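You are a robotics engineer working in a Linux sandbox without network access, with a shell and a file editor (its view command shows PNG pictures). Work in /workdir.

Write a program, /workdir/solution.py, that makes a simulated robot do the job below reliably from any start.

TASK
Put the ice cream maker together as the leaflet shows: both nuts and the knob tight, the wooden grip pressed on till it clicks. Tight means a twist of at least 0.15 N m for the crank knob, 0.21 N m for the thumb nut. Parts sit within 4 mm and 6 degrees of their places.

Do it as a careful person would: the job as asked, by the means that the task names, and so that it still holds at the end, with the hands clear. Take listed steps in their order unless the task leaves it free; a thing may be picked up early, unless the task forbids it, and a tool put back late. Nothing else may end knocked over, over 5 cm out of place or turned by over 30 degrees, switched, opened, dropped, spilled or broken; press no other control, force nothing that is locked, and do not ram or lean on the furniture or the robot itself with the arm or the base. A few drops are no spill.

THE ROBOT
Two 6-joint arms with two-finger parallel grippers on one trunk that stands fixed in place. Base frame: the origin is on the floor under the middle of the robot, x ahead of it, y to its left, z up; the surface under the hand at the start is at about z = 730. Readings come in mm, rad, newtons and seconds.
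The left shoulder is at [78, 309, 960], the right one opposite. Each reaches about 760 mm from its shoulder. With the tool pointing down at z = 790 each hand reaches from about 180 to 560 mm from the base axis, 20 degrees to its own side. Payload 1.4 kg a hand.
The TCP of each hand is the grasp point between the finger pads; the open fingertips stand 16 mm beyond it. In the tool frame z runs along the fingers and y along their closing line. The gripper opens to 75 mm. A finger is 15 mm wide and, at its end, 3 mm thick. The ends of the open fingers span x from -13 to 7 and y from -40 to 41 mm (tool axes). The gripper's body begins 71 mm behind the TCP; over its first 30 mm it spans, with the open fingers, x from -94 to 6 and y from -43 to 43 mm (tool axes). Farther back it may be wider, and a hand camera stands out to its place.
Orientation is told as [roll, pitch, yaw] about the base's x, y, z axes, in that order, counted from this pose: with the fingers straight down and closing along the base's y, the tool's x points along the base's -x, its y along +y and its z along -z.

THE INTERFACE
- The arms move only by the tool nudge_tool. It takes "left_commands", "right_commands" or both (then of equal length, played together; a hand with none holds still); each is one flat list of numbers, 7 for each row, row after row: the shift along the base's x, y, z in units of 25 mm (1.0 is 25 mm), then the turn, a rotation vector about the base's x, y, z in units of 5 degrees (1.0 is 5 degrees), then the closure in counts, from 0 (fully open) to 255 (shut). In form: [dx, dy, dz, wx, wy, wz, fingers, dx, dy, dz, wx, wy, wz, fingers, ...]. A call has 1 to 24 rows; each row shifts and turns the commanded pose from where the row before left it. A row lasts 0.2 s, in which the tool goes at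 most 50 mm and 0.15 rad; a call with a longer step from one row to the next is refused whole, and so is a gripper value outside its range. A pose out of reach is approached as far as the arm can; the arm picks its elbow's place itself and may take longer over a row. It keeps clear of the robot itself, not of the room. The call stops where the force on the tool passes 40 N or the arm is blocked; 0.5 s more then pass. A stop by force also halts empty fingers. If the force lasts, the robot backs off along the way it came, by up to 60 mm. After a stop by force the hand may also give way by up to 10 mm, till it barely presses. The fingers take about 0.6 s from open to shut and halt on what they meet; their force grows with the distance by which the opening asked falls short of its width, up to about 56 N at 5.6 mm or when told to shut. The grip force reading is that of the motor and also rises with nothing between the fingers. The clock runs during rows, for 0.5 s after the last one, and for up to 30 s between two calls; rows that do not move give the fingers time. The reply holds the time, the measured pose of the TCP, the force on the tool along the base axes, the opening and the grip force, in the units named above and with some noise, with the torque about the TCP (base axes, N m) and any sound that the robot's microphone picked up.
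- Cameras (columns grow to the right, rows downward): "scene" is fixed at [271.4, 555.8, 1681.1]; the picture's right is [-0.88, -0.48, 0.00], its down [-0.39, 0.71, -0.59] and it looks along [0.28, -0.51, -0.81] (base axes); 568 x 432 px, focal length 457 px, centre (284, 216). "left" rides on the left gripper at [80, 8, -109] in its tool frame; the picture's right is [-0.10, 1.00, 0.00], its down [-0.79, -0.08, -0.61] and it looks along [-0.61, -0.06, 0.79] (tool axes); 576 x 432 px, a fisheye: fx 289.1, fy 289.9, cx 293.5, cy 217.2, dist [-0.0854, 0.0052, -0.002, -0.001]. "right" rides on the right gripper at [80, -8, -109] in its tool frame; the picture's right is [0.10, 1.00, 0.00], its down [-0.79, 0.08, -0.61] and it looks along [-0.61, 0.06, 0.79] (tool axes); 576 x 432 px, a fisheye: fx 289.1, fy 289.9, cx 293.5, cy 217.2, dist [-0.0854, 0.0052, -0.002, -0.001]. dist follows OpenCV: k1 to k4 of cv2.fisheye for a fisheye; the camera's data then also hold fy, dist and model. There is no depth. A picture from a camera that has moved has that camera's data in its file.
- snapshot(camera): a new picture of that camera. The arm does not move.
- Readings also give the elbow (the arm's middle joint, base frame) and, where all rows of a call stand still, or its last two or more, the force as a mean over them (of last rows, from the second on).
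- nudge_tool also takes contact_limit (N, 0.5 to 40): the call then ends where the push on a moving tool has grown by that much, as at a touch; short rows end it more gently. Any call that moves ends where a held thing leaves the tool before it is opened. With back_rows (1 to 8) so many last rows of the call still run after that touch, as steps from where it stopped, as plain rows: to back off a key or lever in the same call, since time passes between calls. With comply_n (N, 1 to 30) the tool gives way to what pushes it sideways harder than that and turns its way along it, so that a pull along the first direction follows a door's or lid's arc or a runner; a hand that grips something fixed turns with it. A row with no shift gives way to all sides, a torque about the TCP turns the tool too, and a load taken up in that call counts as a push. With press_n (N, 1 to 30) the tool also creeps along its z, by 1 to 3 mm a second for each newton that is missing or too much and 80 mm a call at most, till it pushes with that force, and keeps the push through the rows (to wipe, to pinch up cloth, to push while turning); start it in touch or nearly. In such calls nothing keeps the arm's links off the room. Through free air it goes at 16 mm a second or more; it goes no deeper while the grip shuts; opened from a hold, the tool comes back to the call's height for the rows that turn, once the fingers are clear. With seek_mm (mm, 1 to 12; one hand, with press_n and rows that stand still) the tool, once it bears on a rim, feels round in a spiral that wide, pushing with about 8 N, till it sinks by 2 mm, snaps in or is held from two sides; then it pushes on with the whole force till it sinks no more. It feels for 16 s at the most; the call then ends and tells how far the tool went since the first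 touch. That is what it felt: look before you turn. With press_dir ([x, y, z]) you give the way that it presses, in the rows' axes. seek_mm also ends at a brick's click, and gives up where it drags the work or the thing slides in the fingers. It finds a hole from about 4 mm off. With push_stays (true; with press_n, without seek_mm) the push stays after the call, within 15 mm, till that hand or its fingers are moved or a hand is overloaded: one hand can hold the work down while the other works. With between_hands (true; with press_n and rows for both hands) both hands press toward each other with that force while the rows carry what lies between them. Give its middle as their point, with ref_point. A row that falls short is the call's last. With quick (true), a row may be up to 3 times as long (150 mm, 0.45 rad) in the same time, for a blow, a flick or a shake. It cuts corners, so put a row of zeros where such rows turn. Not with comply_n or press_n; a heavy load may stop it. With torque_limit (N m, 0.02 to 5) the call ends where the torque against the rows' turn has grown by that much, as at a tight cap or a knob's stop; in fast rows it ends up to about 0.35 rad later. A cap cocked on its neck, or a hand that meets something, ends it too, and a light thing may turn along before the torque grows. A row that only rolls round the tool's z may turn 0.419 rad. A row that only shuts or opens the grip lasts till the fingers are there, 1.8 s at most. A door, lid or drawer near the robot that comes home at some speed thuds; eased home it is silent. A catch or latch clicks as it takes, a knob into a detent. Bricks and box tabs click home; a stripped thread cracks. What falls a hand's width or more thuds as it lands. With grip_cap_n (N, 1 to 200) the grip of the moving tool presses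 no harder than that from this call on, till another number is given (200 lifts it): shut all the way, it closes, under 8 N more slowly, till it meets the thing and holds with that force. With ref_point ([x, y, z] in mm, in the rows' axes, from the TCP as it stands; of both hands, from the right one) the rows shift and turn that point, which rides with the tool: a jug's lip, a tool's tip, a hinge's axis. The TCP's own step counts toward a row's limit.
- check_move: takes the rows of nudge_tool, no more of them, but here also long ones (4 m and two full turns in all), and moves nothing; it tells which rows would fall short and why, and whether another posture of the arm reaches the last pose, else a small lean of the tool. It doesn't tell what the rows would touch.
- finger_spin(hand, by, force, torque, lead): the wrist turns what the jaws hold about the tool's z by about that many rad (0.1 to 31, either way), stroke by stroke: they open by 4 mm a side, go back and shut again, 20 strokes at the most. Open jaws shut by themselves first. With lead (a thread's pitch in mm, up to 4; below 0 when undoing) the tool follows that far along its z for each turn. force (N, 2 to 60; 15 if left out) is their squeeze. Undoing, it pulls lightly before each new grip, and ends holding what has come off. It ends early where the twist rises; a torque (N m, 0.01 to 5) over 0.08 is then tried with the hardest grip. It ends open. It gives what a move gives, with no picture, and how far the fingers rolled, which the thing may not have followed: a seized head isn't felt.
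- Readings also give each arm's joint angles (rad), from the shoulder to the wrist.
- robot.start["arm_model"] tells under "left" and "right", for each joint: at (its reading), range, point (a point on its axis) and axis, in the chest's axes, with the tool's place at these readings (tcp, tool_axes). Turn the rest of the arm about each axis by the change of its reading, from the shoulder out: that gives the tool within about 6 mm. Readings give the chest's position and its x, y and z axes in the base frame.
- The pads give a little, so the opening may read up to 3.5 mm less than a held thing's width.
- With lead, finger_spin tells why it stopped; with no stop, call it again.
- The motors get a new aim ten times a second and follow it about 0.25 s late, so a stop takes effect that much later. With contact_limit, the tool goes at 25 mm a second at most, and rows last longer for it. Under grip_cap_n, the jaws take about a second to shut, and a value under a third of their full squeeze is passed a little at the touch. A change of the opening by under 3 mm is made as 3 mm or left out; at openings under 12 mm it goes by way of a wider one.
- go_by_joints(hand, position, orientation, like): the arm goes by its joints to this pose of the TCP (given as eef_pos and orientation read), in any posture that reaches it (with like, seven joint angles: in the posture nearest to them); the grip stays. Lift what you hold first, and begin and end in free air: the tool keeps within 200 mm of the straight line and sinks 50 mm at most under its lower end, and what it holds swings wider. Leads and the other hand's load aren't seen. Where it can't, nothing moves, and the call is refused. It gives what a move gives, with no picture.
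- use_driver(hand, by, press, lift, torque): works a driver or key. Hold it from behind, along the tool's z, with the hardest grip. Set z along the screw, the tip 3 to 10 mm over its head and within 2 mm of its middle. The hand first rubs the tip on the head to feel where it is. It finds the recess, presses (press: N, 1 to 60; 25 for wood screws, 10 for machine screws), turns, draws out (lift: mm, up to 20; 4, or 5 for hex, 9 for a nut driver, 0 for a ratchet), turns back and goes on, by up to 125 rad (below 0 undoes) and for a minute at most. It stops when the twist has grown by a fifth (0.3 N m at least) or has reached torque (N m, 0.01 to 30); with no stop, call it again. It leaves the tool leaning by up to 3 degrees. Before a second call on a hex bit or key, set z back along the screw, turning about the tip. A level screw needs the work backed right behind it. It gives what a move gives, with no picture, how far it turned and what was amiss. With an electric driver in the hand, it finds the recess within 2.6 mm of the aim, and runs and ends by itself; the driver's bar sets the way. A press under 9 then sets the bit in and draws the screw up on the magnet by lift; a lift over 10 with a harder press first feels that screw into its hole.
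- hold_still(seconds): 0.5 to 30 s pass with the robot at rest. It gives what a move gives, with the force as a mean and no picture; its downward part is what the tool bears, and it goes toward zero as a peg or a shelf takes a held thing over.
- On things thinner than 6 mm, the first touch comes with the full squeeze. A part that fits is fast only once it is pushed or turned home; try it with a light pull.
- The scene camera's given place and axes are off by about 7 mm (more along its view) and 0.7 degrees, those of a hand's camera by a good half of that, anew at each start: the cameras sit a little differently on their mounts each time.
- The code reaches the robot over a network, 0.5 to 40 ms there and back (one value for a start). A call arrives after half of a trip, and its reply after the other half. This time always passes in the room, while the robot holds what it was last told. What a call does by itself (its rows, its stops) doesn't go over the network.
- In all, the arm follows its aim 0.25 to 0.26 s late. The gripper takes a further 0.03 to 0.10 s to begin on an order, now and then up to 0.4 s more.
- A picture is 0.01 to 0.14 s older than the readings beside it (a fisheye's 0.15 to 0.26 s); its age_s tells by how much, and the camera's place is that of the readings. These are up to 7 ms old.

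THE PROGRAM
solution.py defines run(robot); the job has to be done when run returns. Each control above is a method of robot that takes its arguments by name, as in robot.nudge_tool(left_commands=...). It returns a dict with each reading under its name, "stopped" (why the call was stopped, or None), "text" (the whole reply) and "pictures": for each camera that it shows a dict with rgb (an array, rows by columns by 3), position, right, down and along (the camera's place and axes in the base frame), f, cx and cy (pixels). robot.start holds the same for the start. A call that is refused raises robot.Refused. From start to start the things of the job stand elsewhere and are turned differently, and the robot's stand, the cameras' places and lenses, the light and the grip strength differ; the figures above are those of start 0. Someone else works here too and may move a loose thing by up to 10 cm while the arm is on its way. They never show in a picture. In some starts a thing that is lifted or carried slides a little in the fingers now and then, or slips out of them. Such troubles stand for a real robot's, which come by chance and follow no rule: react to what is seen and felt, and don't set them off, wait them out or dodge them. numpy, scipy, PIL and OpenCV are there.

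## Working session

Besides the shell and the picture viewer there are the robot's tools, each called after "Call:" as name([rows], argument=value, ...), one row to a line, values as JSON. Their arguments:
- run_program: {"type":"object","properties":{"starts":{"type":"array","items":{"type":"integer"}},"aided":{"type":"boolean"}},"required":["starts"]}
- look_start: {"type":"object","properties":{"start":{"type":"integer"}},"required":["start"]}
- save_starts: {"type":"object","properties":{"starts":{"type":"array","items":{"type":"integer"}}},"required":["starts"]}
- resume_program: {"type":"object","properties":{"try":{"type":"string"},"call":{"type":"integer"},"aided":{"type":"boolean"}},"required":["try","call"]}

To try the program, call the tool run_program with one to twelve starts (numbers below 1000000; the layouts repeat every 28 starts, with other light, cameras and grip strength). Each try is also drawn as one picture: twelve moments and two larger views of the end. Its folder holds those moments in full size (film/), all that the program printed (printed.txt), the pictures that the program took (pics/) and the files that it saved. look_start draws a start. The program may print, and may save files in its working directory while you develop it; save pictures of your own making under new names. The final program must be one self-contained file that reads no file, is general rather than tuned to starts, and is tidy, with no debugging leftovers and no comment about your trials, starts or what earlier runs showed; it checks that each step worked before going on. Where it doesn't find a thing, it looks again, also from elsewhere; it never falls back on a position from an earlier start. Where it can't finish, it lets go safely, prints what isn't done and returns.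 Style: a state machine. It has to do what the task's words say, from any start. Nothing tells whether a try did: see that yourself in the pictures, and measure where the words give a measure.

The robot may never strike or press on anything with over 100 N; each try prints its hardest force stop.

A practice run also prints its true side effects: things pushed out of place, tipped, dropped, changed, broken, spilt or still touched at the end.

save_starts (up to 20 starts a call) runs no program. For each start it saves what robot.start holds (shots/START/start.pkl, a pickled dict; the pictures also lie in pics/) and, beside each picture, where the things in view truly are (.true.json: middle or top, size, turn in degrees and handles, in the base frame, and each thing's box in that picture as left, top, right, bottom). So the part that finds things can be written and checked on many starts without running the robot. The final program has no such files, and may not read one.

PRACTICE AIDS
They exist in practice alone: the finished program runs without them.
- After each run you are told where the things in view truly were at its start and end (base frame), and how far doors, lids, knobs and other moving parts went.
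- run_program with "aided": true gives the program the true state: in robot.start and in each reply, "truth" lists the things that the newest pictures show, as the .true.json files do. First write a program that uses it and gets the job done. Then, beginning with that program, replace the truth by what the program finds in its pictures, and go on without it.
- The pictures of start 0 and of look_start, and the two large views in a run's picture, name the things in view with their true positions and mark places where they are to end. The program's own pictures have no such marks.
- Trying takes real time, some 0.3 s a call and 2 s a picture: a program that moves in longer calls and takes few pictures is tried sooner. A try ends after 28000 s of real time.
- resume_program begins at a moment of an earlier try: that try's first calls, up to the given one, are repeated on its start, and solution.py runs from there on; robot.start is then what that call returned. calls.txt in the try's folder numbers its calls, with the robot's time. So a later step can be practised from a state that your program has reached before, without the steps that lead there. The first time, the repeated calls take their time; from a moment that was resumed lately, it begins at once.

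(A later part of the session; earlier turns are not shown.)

View /workdir/v/a.png

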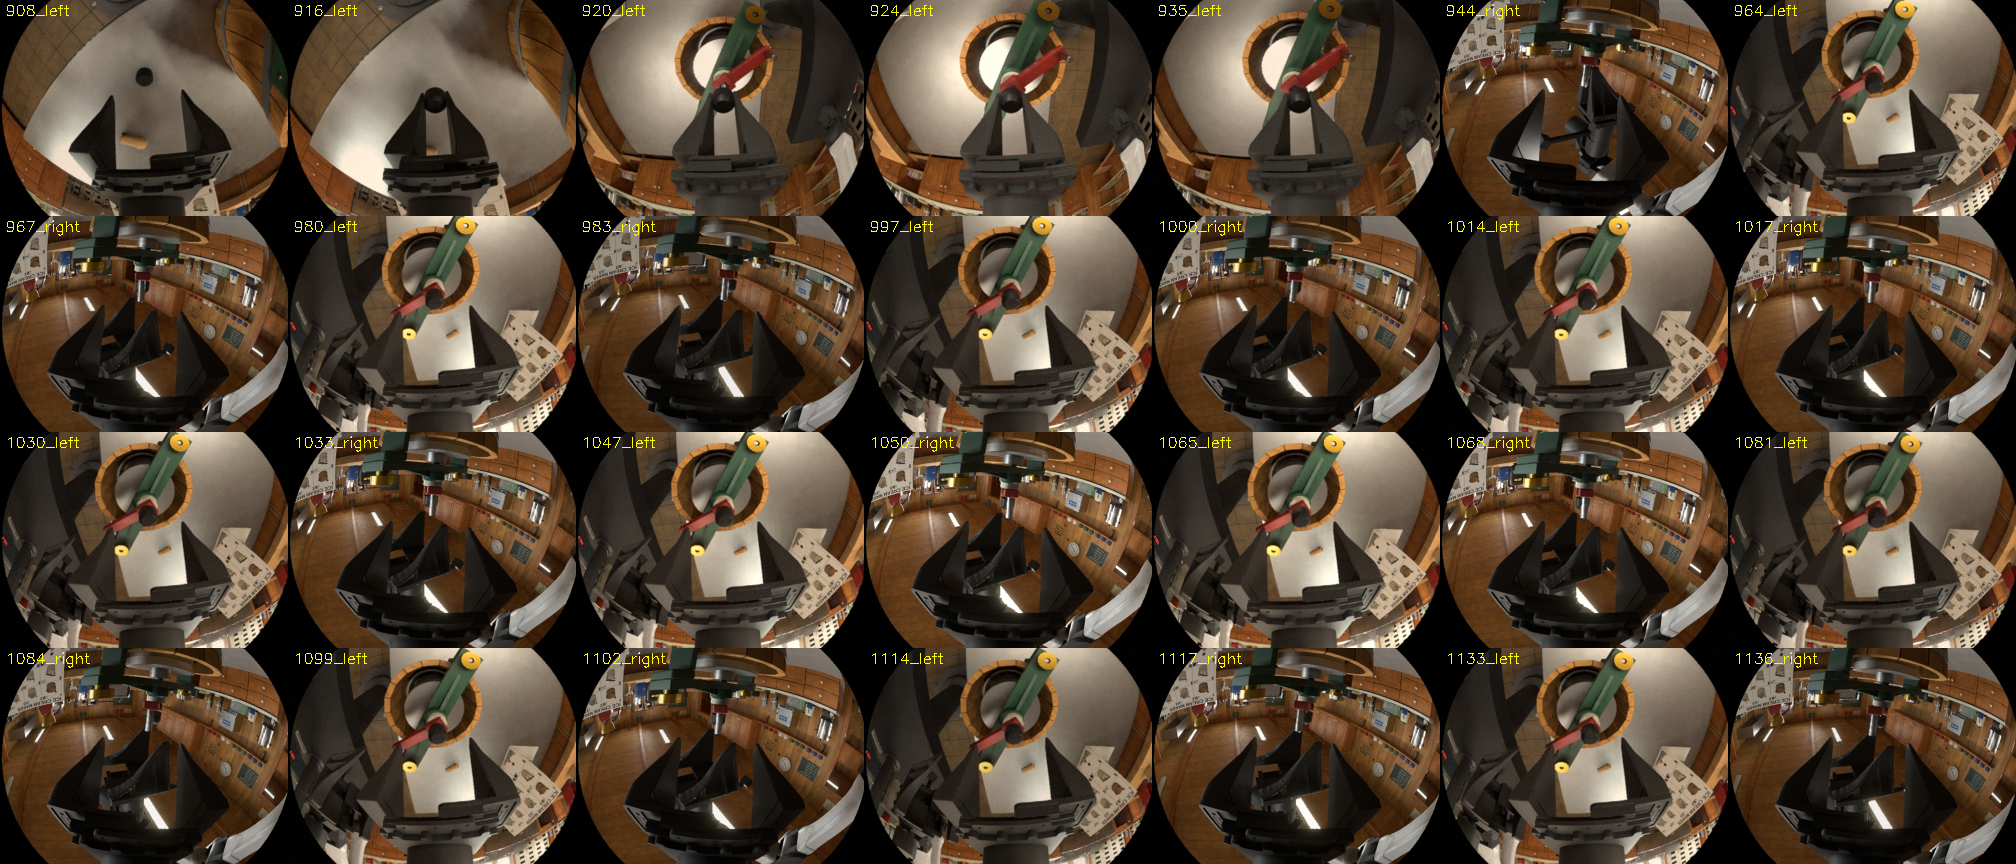

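View /workdir/runs/060_start119/film.png

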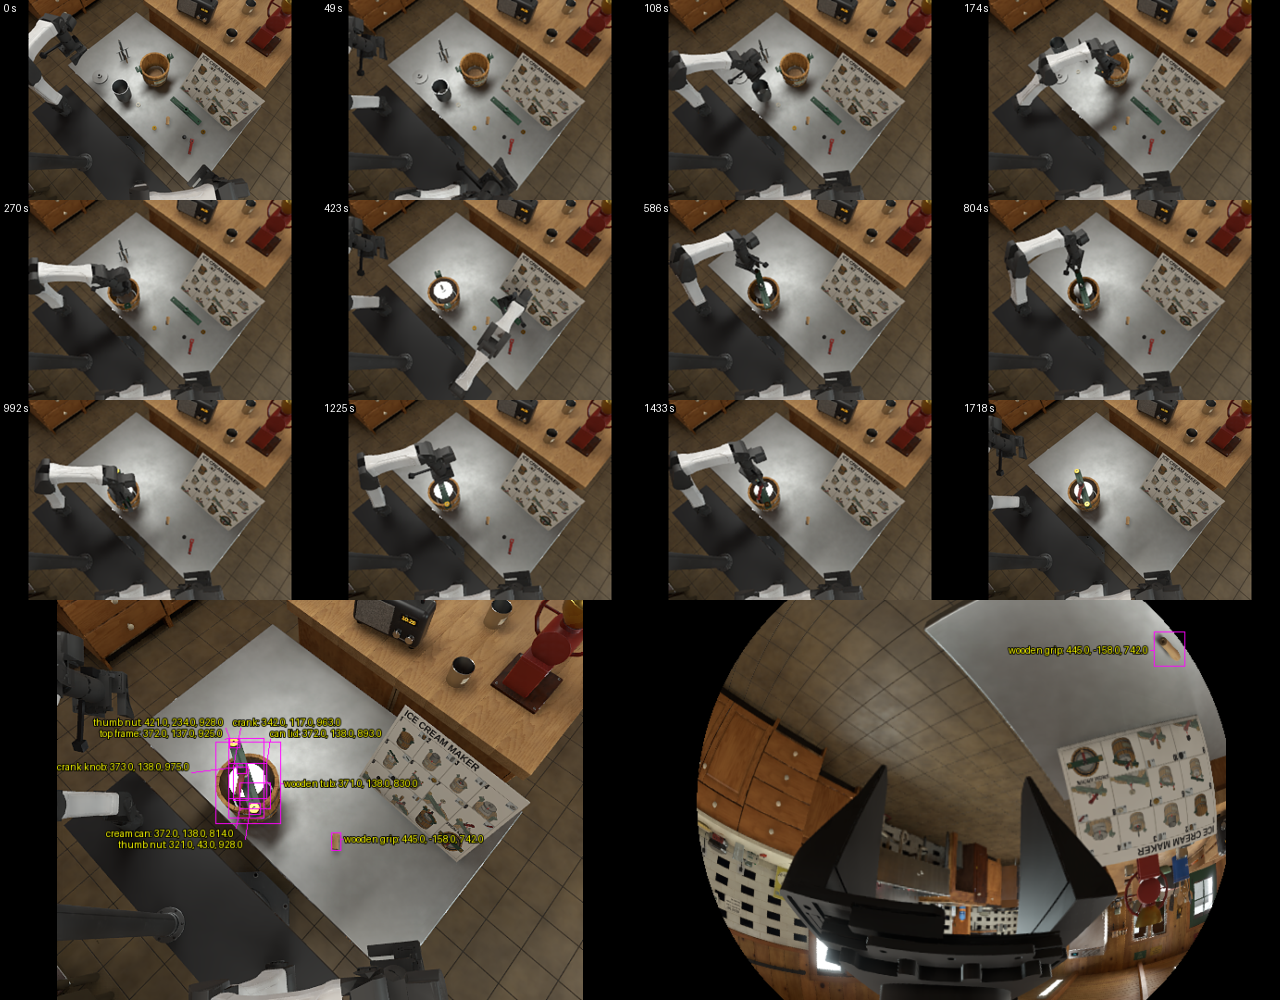

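```bash
cd /workdir && wc -l dev/src/*.py && cat dev/src/80_skills.py
```

```text
   243 dev/src/10_geometry.py
   103 dev/src/20_meshes.py
    96 dev/src/25_shapes.py
   109 dev/src/30_pictures.py
   119 dev/src/40_fitting.py
   121 dev/src/50_calibration.py
   103 dev/src/55_finding.py
   197 dev/src/60_arms.py
   281 dev/src/70_world.py
   130 dev/src/72_handling.py
   303 dev/src/75_plans.py
   143 dev/src/78_seeing.py
   505 dev/src/80_skills.py
   207 dev/src/90_job.py
  2660 total


# ------------------------------------------------------------------ skills

BACK = pose((0, 0, -45))
PARK = DEG * vec(-40, -20, 106, 69, 90, 0)
SURVEY = DEG * np.array([
    (-30, 12, 75, 78, 74, 28), (-38, 15, 77, 74, 60, 50), (-43, -40, 111, 74, 68, 56), (16, -11, 99, 81, 78, 29),
    (20, 7, 82, 80, 93, 23), (29, 28, 43, 81, 100, -11), (49, -33, 102, 79, 115, -38), (49, -12, 113, 49, 136, -41),
    (4, 8, 89, 69, 126, -61), (-24, 22, 55, 77, 99, -75)])


def room_for(world, arm, opening, but=()):
    other = world.rig.other(arm)
    return world.space(arm, opening, but, more=[arm_skin(other, other.joints)])


def travel(world, arm, goal):
    """Takes the arm to a pose of the tool or to joint angles, clear of everything."""
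    q = goal if goal.ndim == 1 else arm.angles_for(arm.within_reach(goal))
    if q is None:
        raise Setback(f"a pose is out of the {arm.name} arm's reach")
    if world.load_of(arm):
        arm.swing(*room_for(world, arm, arm.opening).path(q, world.peril), speed=0.5)
    else:
        arm.swing(*room_for(world, arm, 75).path(q, lambda points: 1), speed=0.9)


def park(world, arm):
    if abs(arm.joints - PARK).max() > 5 * DEG:
        travel(world, arm, PARK)


def sweep(world, repeat):
    """Pictures of the whole table, from both hands. Each repeat takes them from other places."""
    pictures = []
    for arm in world.rig.arms:
        park(world, world.rig.other(arm))
        for q in SURVEY + np.sin(2.4 * repeat) * DEG * vec(12, 0, 0, 0, -8, 25):
            if arm.leeway(q) > 0 and room_for(world, arm, 75).clearance(q) > 10:
                with suppress(Setback):
                    travel(world, arm, q)
                    pictures.append(arm.look())
    return pictures


def views(world, point):
    """Pictures of this point: first from where the nearer hand is, then from other sides."""
    near, far = sorted(world.rig.arms, key=lambda arm: length(arm.pose[:3, 3] - point))
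    tools, pictures = [pinch(point, -70, yaw, lean) for yaw in range(0, 360, 20) for lean in (10, 40)], [near.look()]
    yield pictures[0]
    for arm in (near, far, near):
        tools = [tool for tool in tools if length((tool @ arm.mount)[:3, 3] - pictures[-1].eye) > 110]
        index = world.space(arm, 75).station([[tool] for tool in tools])[1]
        if index is not None:
            park(world, world.rig.other(arm))
            travel(world, arm, tools[index])
            pictures.append(arm.look())
            yield pictures[-1]


def rise(arm, height, way=raised):
    arm.settle(arm.within_reach(way(arm.pose, height)), 5, tries=3, speed=0.35)


def close_on(arm, tool, width, force, what):
    """Brings the open fingers to the tool pose and shuts them on a thing of this width."""
    arm.settle(tool, 1.5)
    if length((arm.pose - tool)[:3, 3]) > 8:
        raise Setback(f"the fingers do not get to the {what}")
    arm.grip(0, force)
    if arm.is_empty or abs(arm.opening - width) > 5:
        raise Setback(f"the fingers have not closed on the {what}")
    arm.held_width = arm.opening


def check_hold(world, part, picture, size):
    arm = part.carrier
    if not see_in_hand(world, part, picture, size) or arm.is_empty or arm.opening < arm.held_width - 3:
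        raise Setback(f"the {part.shape.name} has slid in the fingers")


def let_go(arm, height, way=raised):
    arm.relax()
    arm.grip(arm.opening + 18)
    rise(arm, height, way)
    arm.grip(75)


def back_off(arm):
    """Lets go and draws the level fingers back."""
    arm.relax()
    arm.grip(arm.opening + 28)
    arm.glide(arm.pose @ BACK)
    arm.grip(75)


def comes_loose(arm, tug):
    """Tugs upward by this much. Returns whether the held part comes along."""
    before = arm.pose
    arm.glide(raised(before, tug))
    return arm.pose[2, 3] - before[2, 3] > 3.5


def lift_of(world, part):
    """How far the part has to rise to be free of the table, or of the assembly."""
    handling, foot = HANDLING[part.shape], part.skin[:, 2].min()
    if apart(part.pose, world.part(TUB).pose) > 125 or foot < TABLE + 8:
        return TABLE + handling.lift - foot
    return apply(world.part(handling.host).pose, handling.seat)[2] + handling.travel + 20 - part.pose[2, 3]


def is_threaded(world, part):
    """Whether a held part has been turned on its thread, is no higher than the tip of that, and withstands a tug."""
    is_low = part.pose[2, 3] > TABLE + 180 and lift_of(world, part) > 19
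    part.turned = part.turned and is_low and not comes_loose(part.carrier, 9)
    return part.turned


def withdraw(world, arm):
    """Gets a hand clear after a setback. It keeps a part only if that is loose."""
    arm.relax(0 if arm.is_empty else arm.weight)
    part = world.load_of(arm)
    if part and arm.is_empty:
        part.put(settled(part.shape, part.pose), None)
        part.lost = True
    elif part and is_threaded(world, part):
        part.put(part.pose, world.part(TUB))
    elif part:
        rise(arm, max(lift_of(world, part), 0))
        return
    if arm.closure > 0 and tilt_of(arm.pose) < 105 * DEG:
        back_off(arm)
    elif arm.closure > 0:
        let_go(arm, 45)


def take(world, transfer):
    """Takes a part up, and sees how it sits in the fingers."""
    part, arm, grasp = transfer.part, transfer.arm, transfer.grasp
    handling, hold = HANDLING[part.shape], inverse(part.pose) @ transfer.pick
    arm.ask_width(75)
    travel(world, arm, above(transfer.pick, handling.lift))
    see_loose(world, part, arm.look())
    arm.ask_width(grasp.opening)
    arm.settle(above(part.pose @ hold, handling.lift - 15), 2.5, 3)
    close_on(arm, part.pose @ hold, grasp.width, handling.force, part.shape.name)
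    slid = (inverse(arm.pose) @ part.pose @ hold)[:3, 3] * (1, 0, 1)
    part.put(arm.pose @ pose(slid) @ inverse(hold), arm)
    arm.weight = handling.weight
    if is_threaded(world, part):
        raise Setback(f"the {part.shape.name} is on its thread")
    for _ in range(3):
        rise(arm, lift_of(world, part), raised if part.pose[2, 3] > TABLE + 150 else above)
        check_hold(world, part, arm.look(), 1.5)
        if lift_of(world, part) < 25:
            return


def lower(arm, way, height, push=4.0):
    """Goes down the way, a tool pose for each height, in short legs till the load rests on something.

    Returns the height at which it rests under a light push.
    """
    foot = way(0)[2, 3]
    left = arm.pose[2, 3] - foot
    while left > height + 1:
        step = min(left - height, 8)
        arm.glide(way(left - step), speed=0.2)
        before, left = left, arm.pose[2, 3] - foot
        if before - left < step / 2:
            break
    arm.push(-push * UP)
    return arm.pose[2, 3] - foot


def put_down(world, part, spot):
    """Sets the held part on the table. If its hold is not seen, it is let down by touch alone."""
    arm, lift = part.carrier, HANDLING[part.shape].lift
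    travel(world, arm, above(spot @ inverse(part.local), lift))
    seen = see_in_hand(world, part, arm.look(), 0.7)
    tool = arm.within_reach(spot @ inverse(part.local))
    if seen:
        arm.settle(above(tool, 7), 2)
    if lower(arm, lambda height: above(tool, height), -2, push=1.5) > (12 if seen else lift):
        raise Setback(f"the {part.shape.name} does not come down on the table")
    part.put(settled(part.shape, part.pose), None)
    part.unsure = abs(tilt_of(spot) - tilt_of(part.shape.rest)) > 5 * DEG
    let_go(arm, lift, above)
    if not part.unsure:
        see_loose(world, part, arm.look())


def way_to_seat(world, site, part, like):
    """For each height over its seat, the held part's pose. It is turned as nearly like this as it fits.

    The lid and the frame first go over the dasher's shaft, which may stand aside.
    """
    handling = HANDLING[part.shape]
    seat = min(seats_of(world, part, site), key=lambda seat: apart(seat, like))
    turn = yaw_of(like) - yaw_of(seat)
    seat = seat @ upright((0, 0, 0), turn - (wrap(turn, handling.seat_period) if handling.seat_period else 0))
    aside = np.zeros(3)
    if part.shape in (LID, FRAME):
        shaft = apply(world.part(DASHER).pose, 208 * UP) if part.shape is LID else world.part(LID).pose[:3, 3]
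        aside = (shaft - seat[:3, 3]) * (1, 1, 0)
    return lambda height: moved(seat, height * UP + aside * np.interp(height, (22, handling.travel - 28), (0, 1)))


def next_try(misses, line):
    """The likeliest place of a seat after misses at these places, all in units of its catch.

    It is most in doubt along the level line of sight.
    """
    grid = np.mgrid[-5:5.1:0.2, -5:5.1:0.2, 0:1].T[0]
    squares = (grid @ line / 1.4) ** 2 + (grid @ np.cross(UP, line) / 0.9) ** 2
    chances = np.exp(-squares / 2) + 0.03 * np.exp(-squares / 12)
    for miss in misses:
        chances *= 1 - 0.7 * np.exp(-length(grid - miss) ** 4)
    return grid.reshape(-1, 3)[ndimage.gaussian_filter(chances, 2.5).argmax()]


def insert(world, site, part, like, takes=None):
    """Sets the held part on its seat, or on the tip of its thread, and tries anew till it takes."""
    arm, handling = part.carrier, HANDLING[part.shape]
    height, error, misses = handling.travel + 4, 0.0, []
    line = (part.pose - arm.pose @ arm.mount)[:3, 3]

    def sight(size, shift=np.zeros(3), spin=0):
        picture = arm.look()
        check_hold(world, part, picture, 0.5)
        see_seat(world, part, picture, size)
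        way, shift = way_to_seat(world, site, part, like), shift + line / line[2] * np.clip(error, -4, 4)
        turn, hold = handling.spin * spin * UP, inverse(part.local)
        return lambda height: arm.within_reach(moved(way(height), shift, turn) @ hold, 0.3 * DEG)

    arm.settle(sight(1.0)(height + 2), 1.5)
    if handling.twist:
        # A touch on the stud, off its middle, tells the error along the line of sight.
        way = sight(0.4, 4.5 * arm.pose[:3, 1])
        arm.settle(way(height), 0.7)
        error = lower(arm, way, handling.travel - 2) - handling.travel
        arm.glide(raised(arm.pose, 5))
    for spin in (0,) * 6 + (1, -1, 0, 2, -2, 0) * 3:
        aim = next_try(misses, unit(line * (1, 1, 0)))
        way = sight(0.4, handling.catch * aim, spin)
        arm.settle(way(height), 0.7)
        left = lower(arm, way, handling.stop + handling.drop, push=0 if handling.drop else 4)
        misses += [aim, *[aim + (arm.pose - way(left))[:3, 3] / handling.catch] * 2]
        if left < handling.stop + handling.slack and (takes is None or takes()):
            return
        if handling.twist:
            error += max(left - handling.travel, 0) / 2
        height = min(left + 5, handling.travel + 4)
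        arm.glide(way(height))
    raise Setback(f"the {part.shape.name} does not go home")


def is_in_place(world, site, part, eye):
    """Whether the part is on its seat. A picture from this eye tells little along the line of sight."""
    shift, turn = difference(part.pose, way_to_seat(world, site, part, part.pose)(0))
    line = unit(part.pose[:3, 3] - eye)
    leeway = 2.4 if part.shape is CRANK and not world.part(KNOB).fitted else 1
    return length(shift - 0.6 * (shift @ line) * line) < 3 * leeway and length(turn[:2]) < 6 * DEG * leeway


def confirm(world, part, is_right):
    """Looks at a part on the assembly till it is right as seen from some eye. If not, it counts as loose or as lost."""
    seen = False
    for picture in views(world, raised(part.pose, part.shape.level)[:3, 3]):
        if see_placed(world, part, picture):
            seen = True
            if is_right(picture.eye):
                return
    part.put(part.pose, None if seen else part.carrier)
    part.lost = not seen
    raise Setback(f"the {part.shape.name} is not seen in its place")


def align_assembly(world, site):
    """Once the frame holds the parts together, their seats tell their places better than a picture.

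    The crank keeps its droop, which lifts its hub.
    """
    tub, *parts = world.assembly()
    tub.put(standing(tub), None)
    for part in filter(lambda part: part.fitted, parts):
        seat = way_to_seat(world, site, part, part.pose)(0)
        part.put(raised(pose(seat[:3, 3], part.pose[:3, :3]), 12 * tilt_of(part.pose))
                 if part.shape is CRANK else seat, tub)


def drag(world, transfer):
    """Pulls the tub over the table by its wall, and watches how it follows."""
    tub, arm, grasp, end = transfer.part, transfer.arm, transfer.grasp, levelled(transfer.end)
    arm.ask_width(75)
    travel(world, arm, raised(transfer.pick, 50))
    see_assembly(world, arm.look(), spin=1.5)
    arm.ask_width(grasp.opening)
    arm.settle(raised(tub.pose @ grasp.tool, 35), 2.5, 3)
    close_on(arm, tub.pose @ grasp.tool, grasp.width, 200, "tub")
    held, pull = arm.pose, 4.0
    for _ in range(int(apart(tub.pose, end) / 20) + 12):
        start, before = levelled(tub.pose), arm.pose
        shift, turn = difference(end, start)
        stride = np.r_[shift[:2], 0, 100 * turn[2]]
        if length(stride) < 10:
            break
        share = min(1, 35 / length(stride))
        tool = moved(spun(held, start[:3, 3], share * turn[2]), share * shift * (1, 1, 0))
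        if arm.angles_for(tool, 2 * DEG) is None:
            break
        drift = unit(stride * (1, 1, 1, 0.6))
        lead = arm.give(pull * drift[:3] + 3 * UP, 60 * pull * drift[3] * UP, at=apply(start, 130 * UP))
        arm.glide(tool, lead=lead)
        shift, turn = difference(arm.pose, before)
        tub.put(moved(spun(tub.pose, before[:3, 3], turn[2]), shift * (1, 1, 0)), None)
        see_assembly(world, arm.look(), 1.5, spin=3)
        gone = np.r_[(tub.pose - start)[:2, 3], 0, 100 * wrap(yaw_of(tub.pose) - yaw_of(start))] @ unit(stride)
        pull = np.clip(pull + 2.5 * (1 - gone / length(share * stride)), 3, 12)
        held = moved(held, (arm.pose - held)[:3, 3] * (1, 1, 0), difference(arm.pose, held)[1] * UP)
    let_go(arm, 50)
    see_assembly(world, arm.look(), 1.5, spin=3)


def level_crank(world):
    """The crank's pose when it does not droop."""
    return upright(apply(world.part(DASHER).pose, HANDLING[CRANK].seat), yaw_of(world.part(CRANK).pose))


def pin_of(crank):
    """An upright frame at the middle of the pin of a crank in this pose."""
    return levelled(crank @ pose((CRANK_PIN_X, 0, 25)))


def pin_grasp(world, arm):
    """The tool's pose in the pin's frame for holding the crank, as nearly along the crank as suits the arm."""
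    crank = world.part(CRANK)
    pin, level = pin_of(crank.pose), pin_of(level_crank(world))
    space = world.space(arm, 36, but=[crank, world.part(KNOB)])
    costs = [grasp.cost + space.station([[pin @ grasp.tool @ BACK, pin @ grasp.tool, level @ grasp.tool]])[0]
             for grasp in PIN_GRASPS]
    if np.isinf(min(costs)):
        raise Setback("the crank's pin is out of reach")
    return PIN_GRASPS[np.argmin(costs)].tool


def steady_crank(world, arm):
    """Takes the crank by its pin and holds it level, so that it cannot turn along with the knob.

    If that fails, the crank has to be checked anew.
    """
    crank, grasp = world.part(CRANK), pin_grasp(world, arm)
    pin, crank.fitted = pin_of(crank.pose), False
    travel(world, arm, pin @ grasp @ BACK)
    picture = arm.look()
    see_assembly(world, picture)
    if see_crank(world, picture) and apart(pin_of(crank.pose), pin) > 20:
        raise Setback("the crank has turned")
    arm.ask_width(36)
    close_on(arm, pin_of(crank.pose) @ grasp, 7.8, 40, "crank's pin")
    crank.put(level_crank(world), crank.carrier)
    crank.fitted = True
    arm.settle(pin_of(crank.pose) @ grasp, 3, tries=2)


def free_crank(world, arm):
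    crank = world.part(CRANK)
    pin = apply(arm.pose, (0, 0, FINGERTIP - PIN_DEPTH))
    crank.put(upright(crank.pose[:3, 3], bearing(pin - crank.pose[:3, 3])), crank.carrier)
    back_off(arm)


class Screwing:
    """An upright hand that turns a part on its thread, stroke by stroke.

    Angles are the hand's yaw, counted from the direction away from the arm's base.
    A stroke runs from the angle first to the angle last. The other hand holds the crank for the knob.
    """

    def __init__(self, world, site, part, like):
        self.world, self.part, self.handling = world, part, HANDLING[part.shape]
        self.arm, self.other = site.arm, world.rig.other(site.arm)
        self.seat = lambda: way_to_seat(world, site, part, like)(0)[:3, 3]
        self.outward, self.height = bearing(self.seat() - arm_base(self.arm.side)), self.handling.stop
        self.width = self.handling.grasps[0].width
        beside = self.other.joints
        if part.shape is KNOB and not self.other.closure:
            beside = self.other.angles_for(pin_of(level_crank(world)) @ pin_grasp(world, self.other))
        space = world.space(self.arm, self.width + 16, [*world.assembly(), part], [arm_skin(self.other, beside)])
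        angles = np.arange(-140, 141, 4) * DEG
        joints = [self.arm.angles_for(self.at(angle), 1.5 * DEG) for angle in angles]
        arcs = ndimage.label([q is not None and space.clearance(q) > 6 for q in joints])[0]
        arc = angles[arcs == np.bincount(arcs, arcs > 0).argmax()]
        if not arcs.any() or arc[-1] - arc[0] < 50 * DEG:
            raise Setback(f"there is no room to turn the {part.shape.name}")
        self.first, self.last = arc[-1], arc[0]

    def at(self, angle):
        return pose(self.seat() + (self.height + 6.5 + FINGERTIP) * UP, tool_axes(self.outward + angle))

    @property
    def angle(self):
        return wrap(yaw_of(self.arm.pose) + np.pi - self.outward)

    def roll(self, end, way=None, push=0.0, speed=1.0, **options):
        """Turns the hand to this angle. Returns whether a torque limit stopped it."""
        arm, angles = self.arm, np.linspace(self.angle, end, int(abs(end - self.angle) / 0.1) + 2)
        aims = arm.lifting(arm.aims_along(*map(way or self.at, angles[1:])), -push)
        return arm.send(arm.paced(aims, speed), **options)

    def steady(self):
        if self.part.shape is KNOB and not self.other.closure:
            steady_crank(self.world, self.other)

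    def start(self):
        """Turns the held part onto its thread. Returns whether a light tug leaves it there."""
        self.steady()
        tool, centre, angle = self.arm.pose, self.part.pose[:3, 3], self.angle
        self.part.turned = True
        self.roll(max(self.last, angle - np.pi), lambda now: spun(tool, centre, now - angle), push=3, speed=0.6)
        if not comes_loose(self.arm, 6):
            return True
        self.part.turned = False
        self.roll(angle, lambda now: spun(raised(tool, 6), centre, now - angle))
        return False

    def regrip(self, angle, force):
        self.arm.glide(self.arm.pose)
        self.arm.grip(self.width + 16)
        self.roll(angle)
        see_assembly(self.world, self.arm.look(), 0.5)
        try:
            close_on(self.arm, self.at(angle), self.width, force, self.part.shape.name)
        finally:
            self.part.lost = self.arm.is_empty

    def approach(self):
        """Brings the open hand down around the part, which is on its thread."""
        self.steady()
        travel(self.world, self.arm, raised(self.at(self.first), 40))
        picture = self.arm.look()
        see_assembly(self.world, picture)
        see_on_tub(self.world, self.part, picture, 1.5)
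        if apart(self.part.pose, pose(self.seat())) > 4.5:
            self.part.put(self.part.pose, None)
            raise Setback(f"the {self.part.shape.name} lies beside its thread")
        self.height = np.clip(self.part.pose[2, 3] - self.seat()[2], 0, self.handling.stop)
        self.arm.ask_width(self.width + 16)
        self.arm.settle(raised(self.at(self.first), 20), 2)
        self.arm.settle(self.at(self.first), 2)

    def run_down(self):
        """Turns the part with a light grip till it takes some twist, and then tight."""
        margins = itertools.chain((0.12, 0.10, 0.08, 0.06), itertools.repeat(0.04))
        for _ in range(int(10 * 2 * np.pi / (self.first - self.last))):
            self.regrip(self.first, self.handling.force)
            resisted = self.roll(self.last, torque_limit=0.13)
            self.height = max(self.height - PITCH * (self.first - self.angle) / (2 * np.pi), 0)
            if resisted and self.tighten(self.handling.twist + next(margins)):
                return
        raise Setback(f"the {self.part.shape.name} does not get tight")

    def tighten(self, wanted):
        """Turns on in small steps with the hardest grip. Returns whether this twist was reached."""
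        self.regrip(np.clip(self.angle, self.last + 50 * DEG, self.first), 200)
        twist = 0
        for _ in range(14):
            self.roll(self.angle - twist * 1000 / STIFFNESS[5] - 3 * DEG)
            twist = max(self.arm.torque[2] - WRIST_DRAG, 0)
            if twist > wanted:
                print(f"The {self.part.shape.name} is tight with {twist:.2f} N m.")
                return True
        return False


def press_grip(world, grip):
    """Presses on the wooden grip's head with shut fingers, harder and harder till it clicks."""
    head = levelled(grip.pose)
    for pushes, arm in itertools.product(HEAD_PUSHES, world.rig.arms):
        tools = [head @ push for push in pushes]
        cost, index = world.space(arm, 0, but=[grip]).station([[raised(tool, 25), raised(tool, -5)] for tool in tools])
        if cost < 2:
            break
    else:
        raise Setback("the wooden grip's head is out of reach")
    park(world, world.rig.other(arm))
    travel(world, arm, raised(tools[index], 25))
    if not see_placed(world, grip, arm.look()) or apart(grip.pose, head) > 15:
        raise Setback("the wooden grip is not where it was set")
    top = apply(grip.pose, 52 * UP)
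    tool = moved(tools[index], top - apply(head, 52 * UP))
    arm.grip(0, 30)
    arm.settle(raised(tool, 4), 1)
    lower(arm, lambda height: raised(tool, height), -1)
    for _ in range(8):
        if world.rig.has_heard_click() or arm.force[2] > 30:
            break
        arm.push(-4 * UP)
    arm.relax()
    rise(arm, 25)
    arm.grip(75)
    if not world.rig.has_heard_click():
        raise Setback("the wooden grip has not clicked")
    grip.put(levelled(world.part(CRANK).pose @ pose(HANDLING[GRIP].seat)), grip.carrier)
```

```bash
cd /workdir && cat dev/src/90_job.py
```

```text
# --------------------------------------------------------------------- job

ORDER = [CAN, DASHER, LID, FRAME, NUT, NUT, BUSHING, CRANK, KNOB, GRIP]
PATIENCE, STEP_EFFORT = 15, 0.25


class State(Enum):
    SURVEY = auto()
    SEARCH = auto()
    INSPECT = auto()
    PLAN = auto()
    DRAG = auto()
    FETCH = auto()
    PUT_DOWN = auto()
    INSERT = auto()
    SCREW = auto()
    PRESS = auto()
    CHECK = auto()
    LOCATE = auto()
    RECOVER = auto()
    FINISH = auto()
    END = auto()


class Job:
    """The state machine. Each state is the method of its name, which returns the next state.

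    The effort counts the setbacks and the steps since one more part was fitted.
    """

    def __init__(self, robot):
        self.rig = Rig(robot)
        self.world = World(self.rig)
        self.site = self.transfer = self.part = None
        self.effort = self.vain_sweeps = self.most_fitted = 0

    @property
    def count(self):
        return sum(part.fitted for part in self.world.parts)

    def run(self, state=State.SURVEY):
        while state is not State.END:
            try:
                state = getattr(self, state.name.lower())()
            except Setback as setback:
                print(f"Setback: {setback}.")
                self.effort += 1
                state = State.RECOVER if self.effort < PATIENCE else State.FINISH

    def survey(self):
        world = self.world
        pictures = sweep(world, int(self.effort))
        corrections, world.clutter = calibrate(pictures)
        for arm in self.rig.arms:
            arm.offsets, arm.mount = corrections[arm.side]
        world.find_table(pictures)
        world.parts = [Part(shape, lying(shape, world.table), lost=True) for shape in (TUB, *ORDER)]
        world.find_parts(pictures)
        world.level_on_parts(pictures)
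        return State.PLAN

    def search(self):
        """Seeks the lost parts on the table. One that was on the assembly is sought there again next."""
        pictures = sweep(self.world, self.vain_sweeps)
        self.world.miss_parts(pictures)
        self.world.find_parts(pictures, after_fall=True)
        for part in self.world.parts:
            if part.lost:
                part.lost, part.false_finds = part.carrier is None, []
                self.vain_sweeps += 1
                raise Setback(f"the {part.shape.name} is not found")
        return State.PLAN

    def inspect(self):
        see_stance(self.world, self.part, list(views(self.world, self.part.middle)))
        return State.PLAN

    def plan(self):
        world = self.world
        waiting = [part for part in world.parts if part.shape is not TUB and not part.fitted]
        self.effort, self.transfer = self.effort + STEP_EFFORT, None
        if not waiting or self.effort > PATIENCE:
            return State.FINISH
        held = next(filter(None, map(world.load_of, self.rig.arms)), None)
        if held:
            return self.begin(plan_putting_down(world, held), State.PUT_DOWN)
        if any(part.lost for part in world.parts):
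            return State.SEARCH
        for self.part in waiting:
            if self.part.unsure:
                return State.INSPECT
        tub = world.part(TUB)
        if self.site is None or not self.site.reached or apart(self.site.pose, tub.pose) > 15:
            chosen = self.site if self.site and not self.site.reached else None
            self.site = site_as_it_stands(world) or chosen or choose_site(world)
        if not self.site.reached:
            return self.begin(plan_bringing_tub(world, self.site))
        shape = waiting[0].shape
        for self.part in waiting:
            if self.part.carrier is tub and self.part.shape is shape:
                return State.LOCATE
            self.part.put(self.part.pose, None)
        transfers = (plan_fitting(world, self.site, part) for part in waiting if part.shape is shape)
        return self.begin(max(filter(None, transfers), key=lambda transfer: transfer.seats, default=None))

    def begin(self, transfer, state=State.FETCH):
        if transfer is None:
            raise Setback("no way is found to go on")
        self.transfer, self.part = transfer, transfer.part
        park(self.world, self.rig.other(transfer.arm))
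        return State.DRAG if self.part.shape is TUB else state

    def fastening(self):
        """The state that follows once the part is set on the assembly."""
        if HANDLING[self.part.shape].twist:
            return State.SCREW
        return State.PRESS if self.part.shape is GRIP else State.CHECK

    def drag(self):
        drag(self.world, self.transfer)
        return State.PLAN

    def fetch(self):
        take(self.world, self.transfer)
        return State.INSERT if self.transfer.seats else State.PUT_DOWN

    def put_down(self):
        put_down(self.world, self.part, self.transfer.end)
        return State.PLAN

    def insert(self):
        world, site, part, arm, end = self.world, self.site, self.part, self.transfer.arm, self.transfer.end
        handling, self.rig.heard = HANDLING[part.shape], ""
        screwing = Screwing(world, site, part, end) if handling.twist else None
        if screwing:
            end = upright(end[:3, 3], yaw_of(screwing.at(screwing.first - 5 * DEG) @ part.local))
        travel(world, arm, raised(end @ inverse(part.local), handling.travel + 25))
        try:
            insert(world, site, part, end, screwing and screwing.start)
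        except Setback:
            arm.relax(arm.weight)
            if not arm.is_empty:
                raise
            print(f"The {part.shape.name} has slipped out over its seat.")
        rest = way_to_seat(world, site, part, part.pose)(handling.stop)
        part.put(rest @ DROOP if part.shape is CRANK else rest, world.part(TUB))
        let_go(arm, 52 if part.shape in (CAN, GRIP) else max(40, TABLE + 255 + FINGERTIP - arm.pose[2, 3]))
        return self.fastening()

    def screw(self):
        world, part = self.world, self.part
        screwing = Screwing(world, self.site, part, part.pose)
        screwing.approach()
        screwing.run_down()
        part.put(upright(screwing.seat()), part.carrier)
        let_go(screwing.arm, 45)
        if part.shape is KNOB:
            free_crank(world, screwing.other)
        return State.CHECK

    def press(self):
        press_grip(self.world, self.part)
        return State.CHECK

    def check(self):
        world, part = self.world, self.part
        confirm(world, part, lambda eye: is_in_place(world, self.site, part, eye))
        part.fitted = True
        if world.part(FRAME).fitted:
            align_assembly(world, self.site)
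        if self.count > self.most_fitted:
            self.most_fitted, self.effort = self.count, 0
        return State.PLAN

    def locate(self):
        confirm(self.world, self.part, lambda eye: True)
        return self.fastening()

    def recover(self):
        if self.transfer:
            self.part.bad_holds.append((self.transfer.arm, self.transfer.grasp))
        for arm in self.rig.arms:
            withdraw(self.world, arm)
        return State.SURVEY if self.world.table is None else State.PLAN

    def finish(self):
        """Lets go of everything, takes the hands away, and tells what is not done."""
        world = self.world
        for arm in self.rig.arms:
            with suppress(Setback):
                withdraw(world, arm)
            with suppress(Setback):
                transfer = world.load_of(arm) and plan_putting_down(world, world.load_of(arm))
                if transfer:
                    put_down(world, transfer.part, transfer.end)
        for arm in self.rig.arms:
            with suppress(Setback):
                park(world, arm)
        if self.count < len(ORDER):
            print("Not done:", ", ".join(shape.name for shape in ORDER[self.count:]))
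        return State.END


def run(robot):
    Job(robot).run()
```

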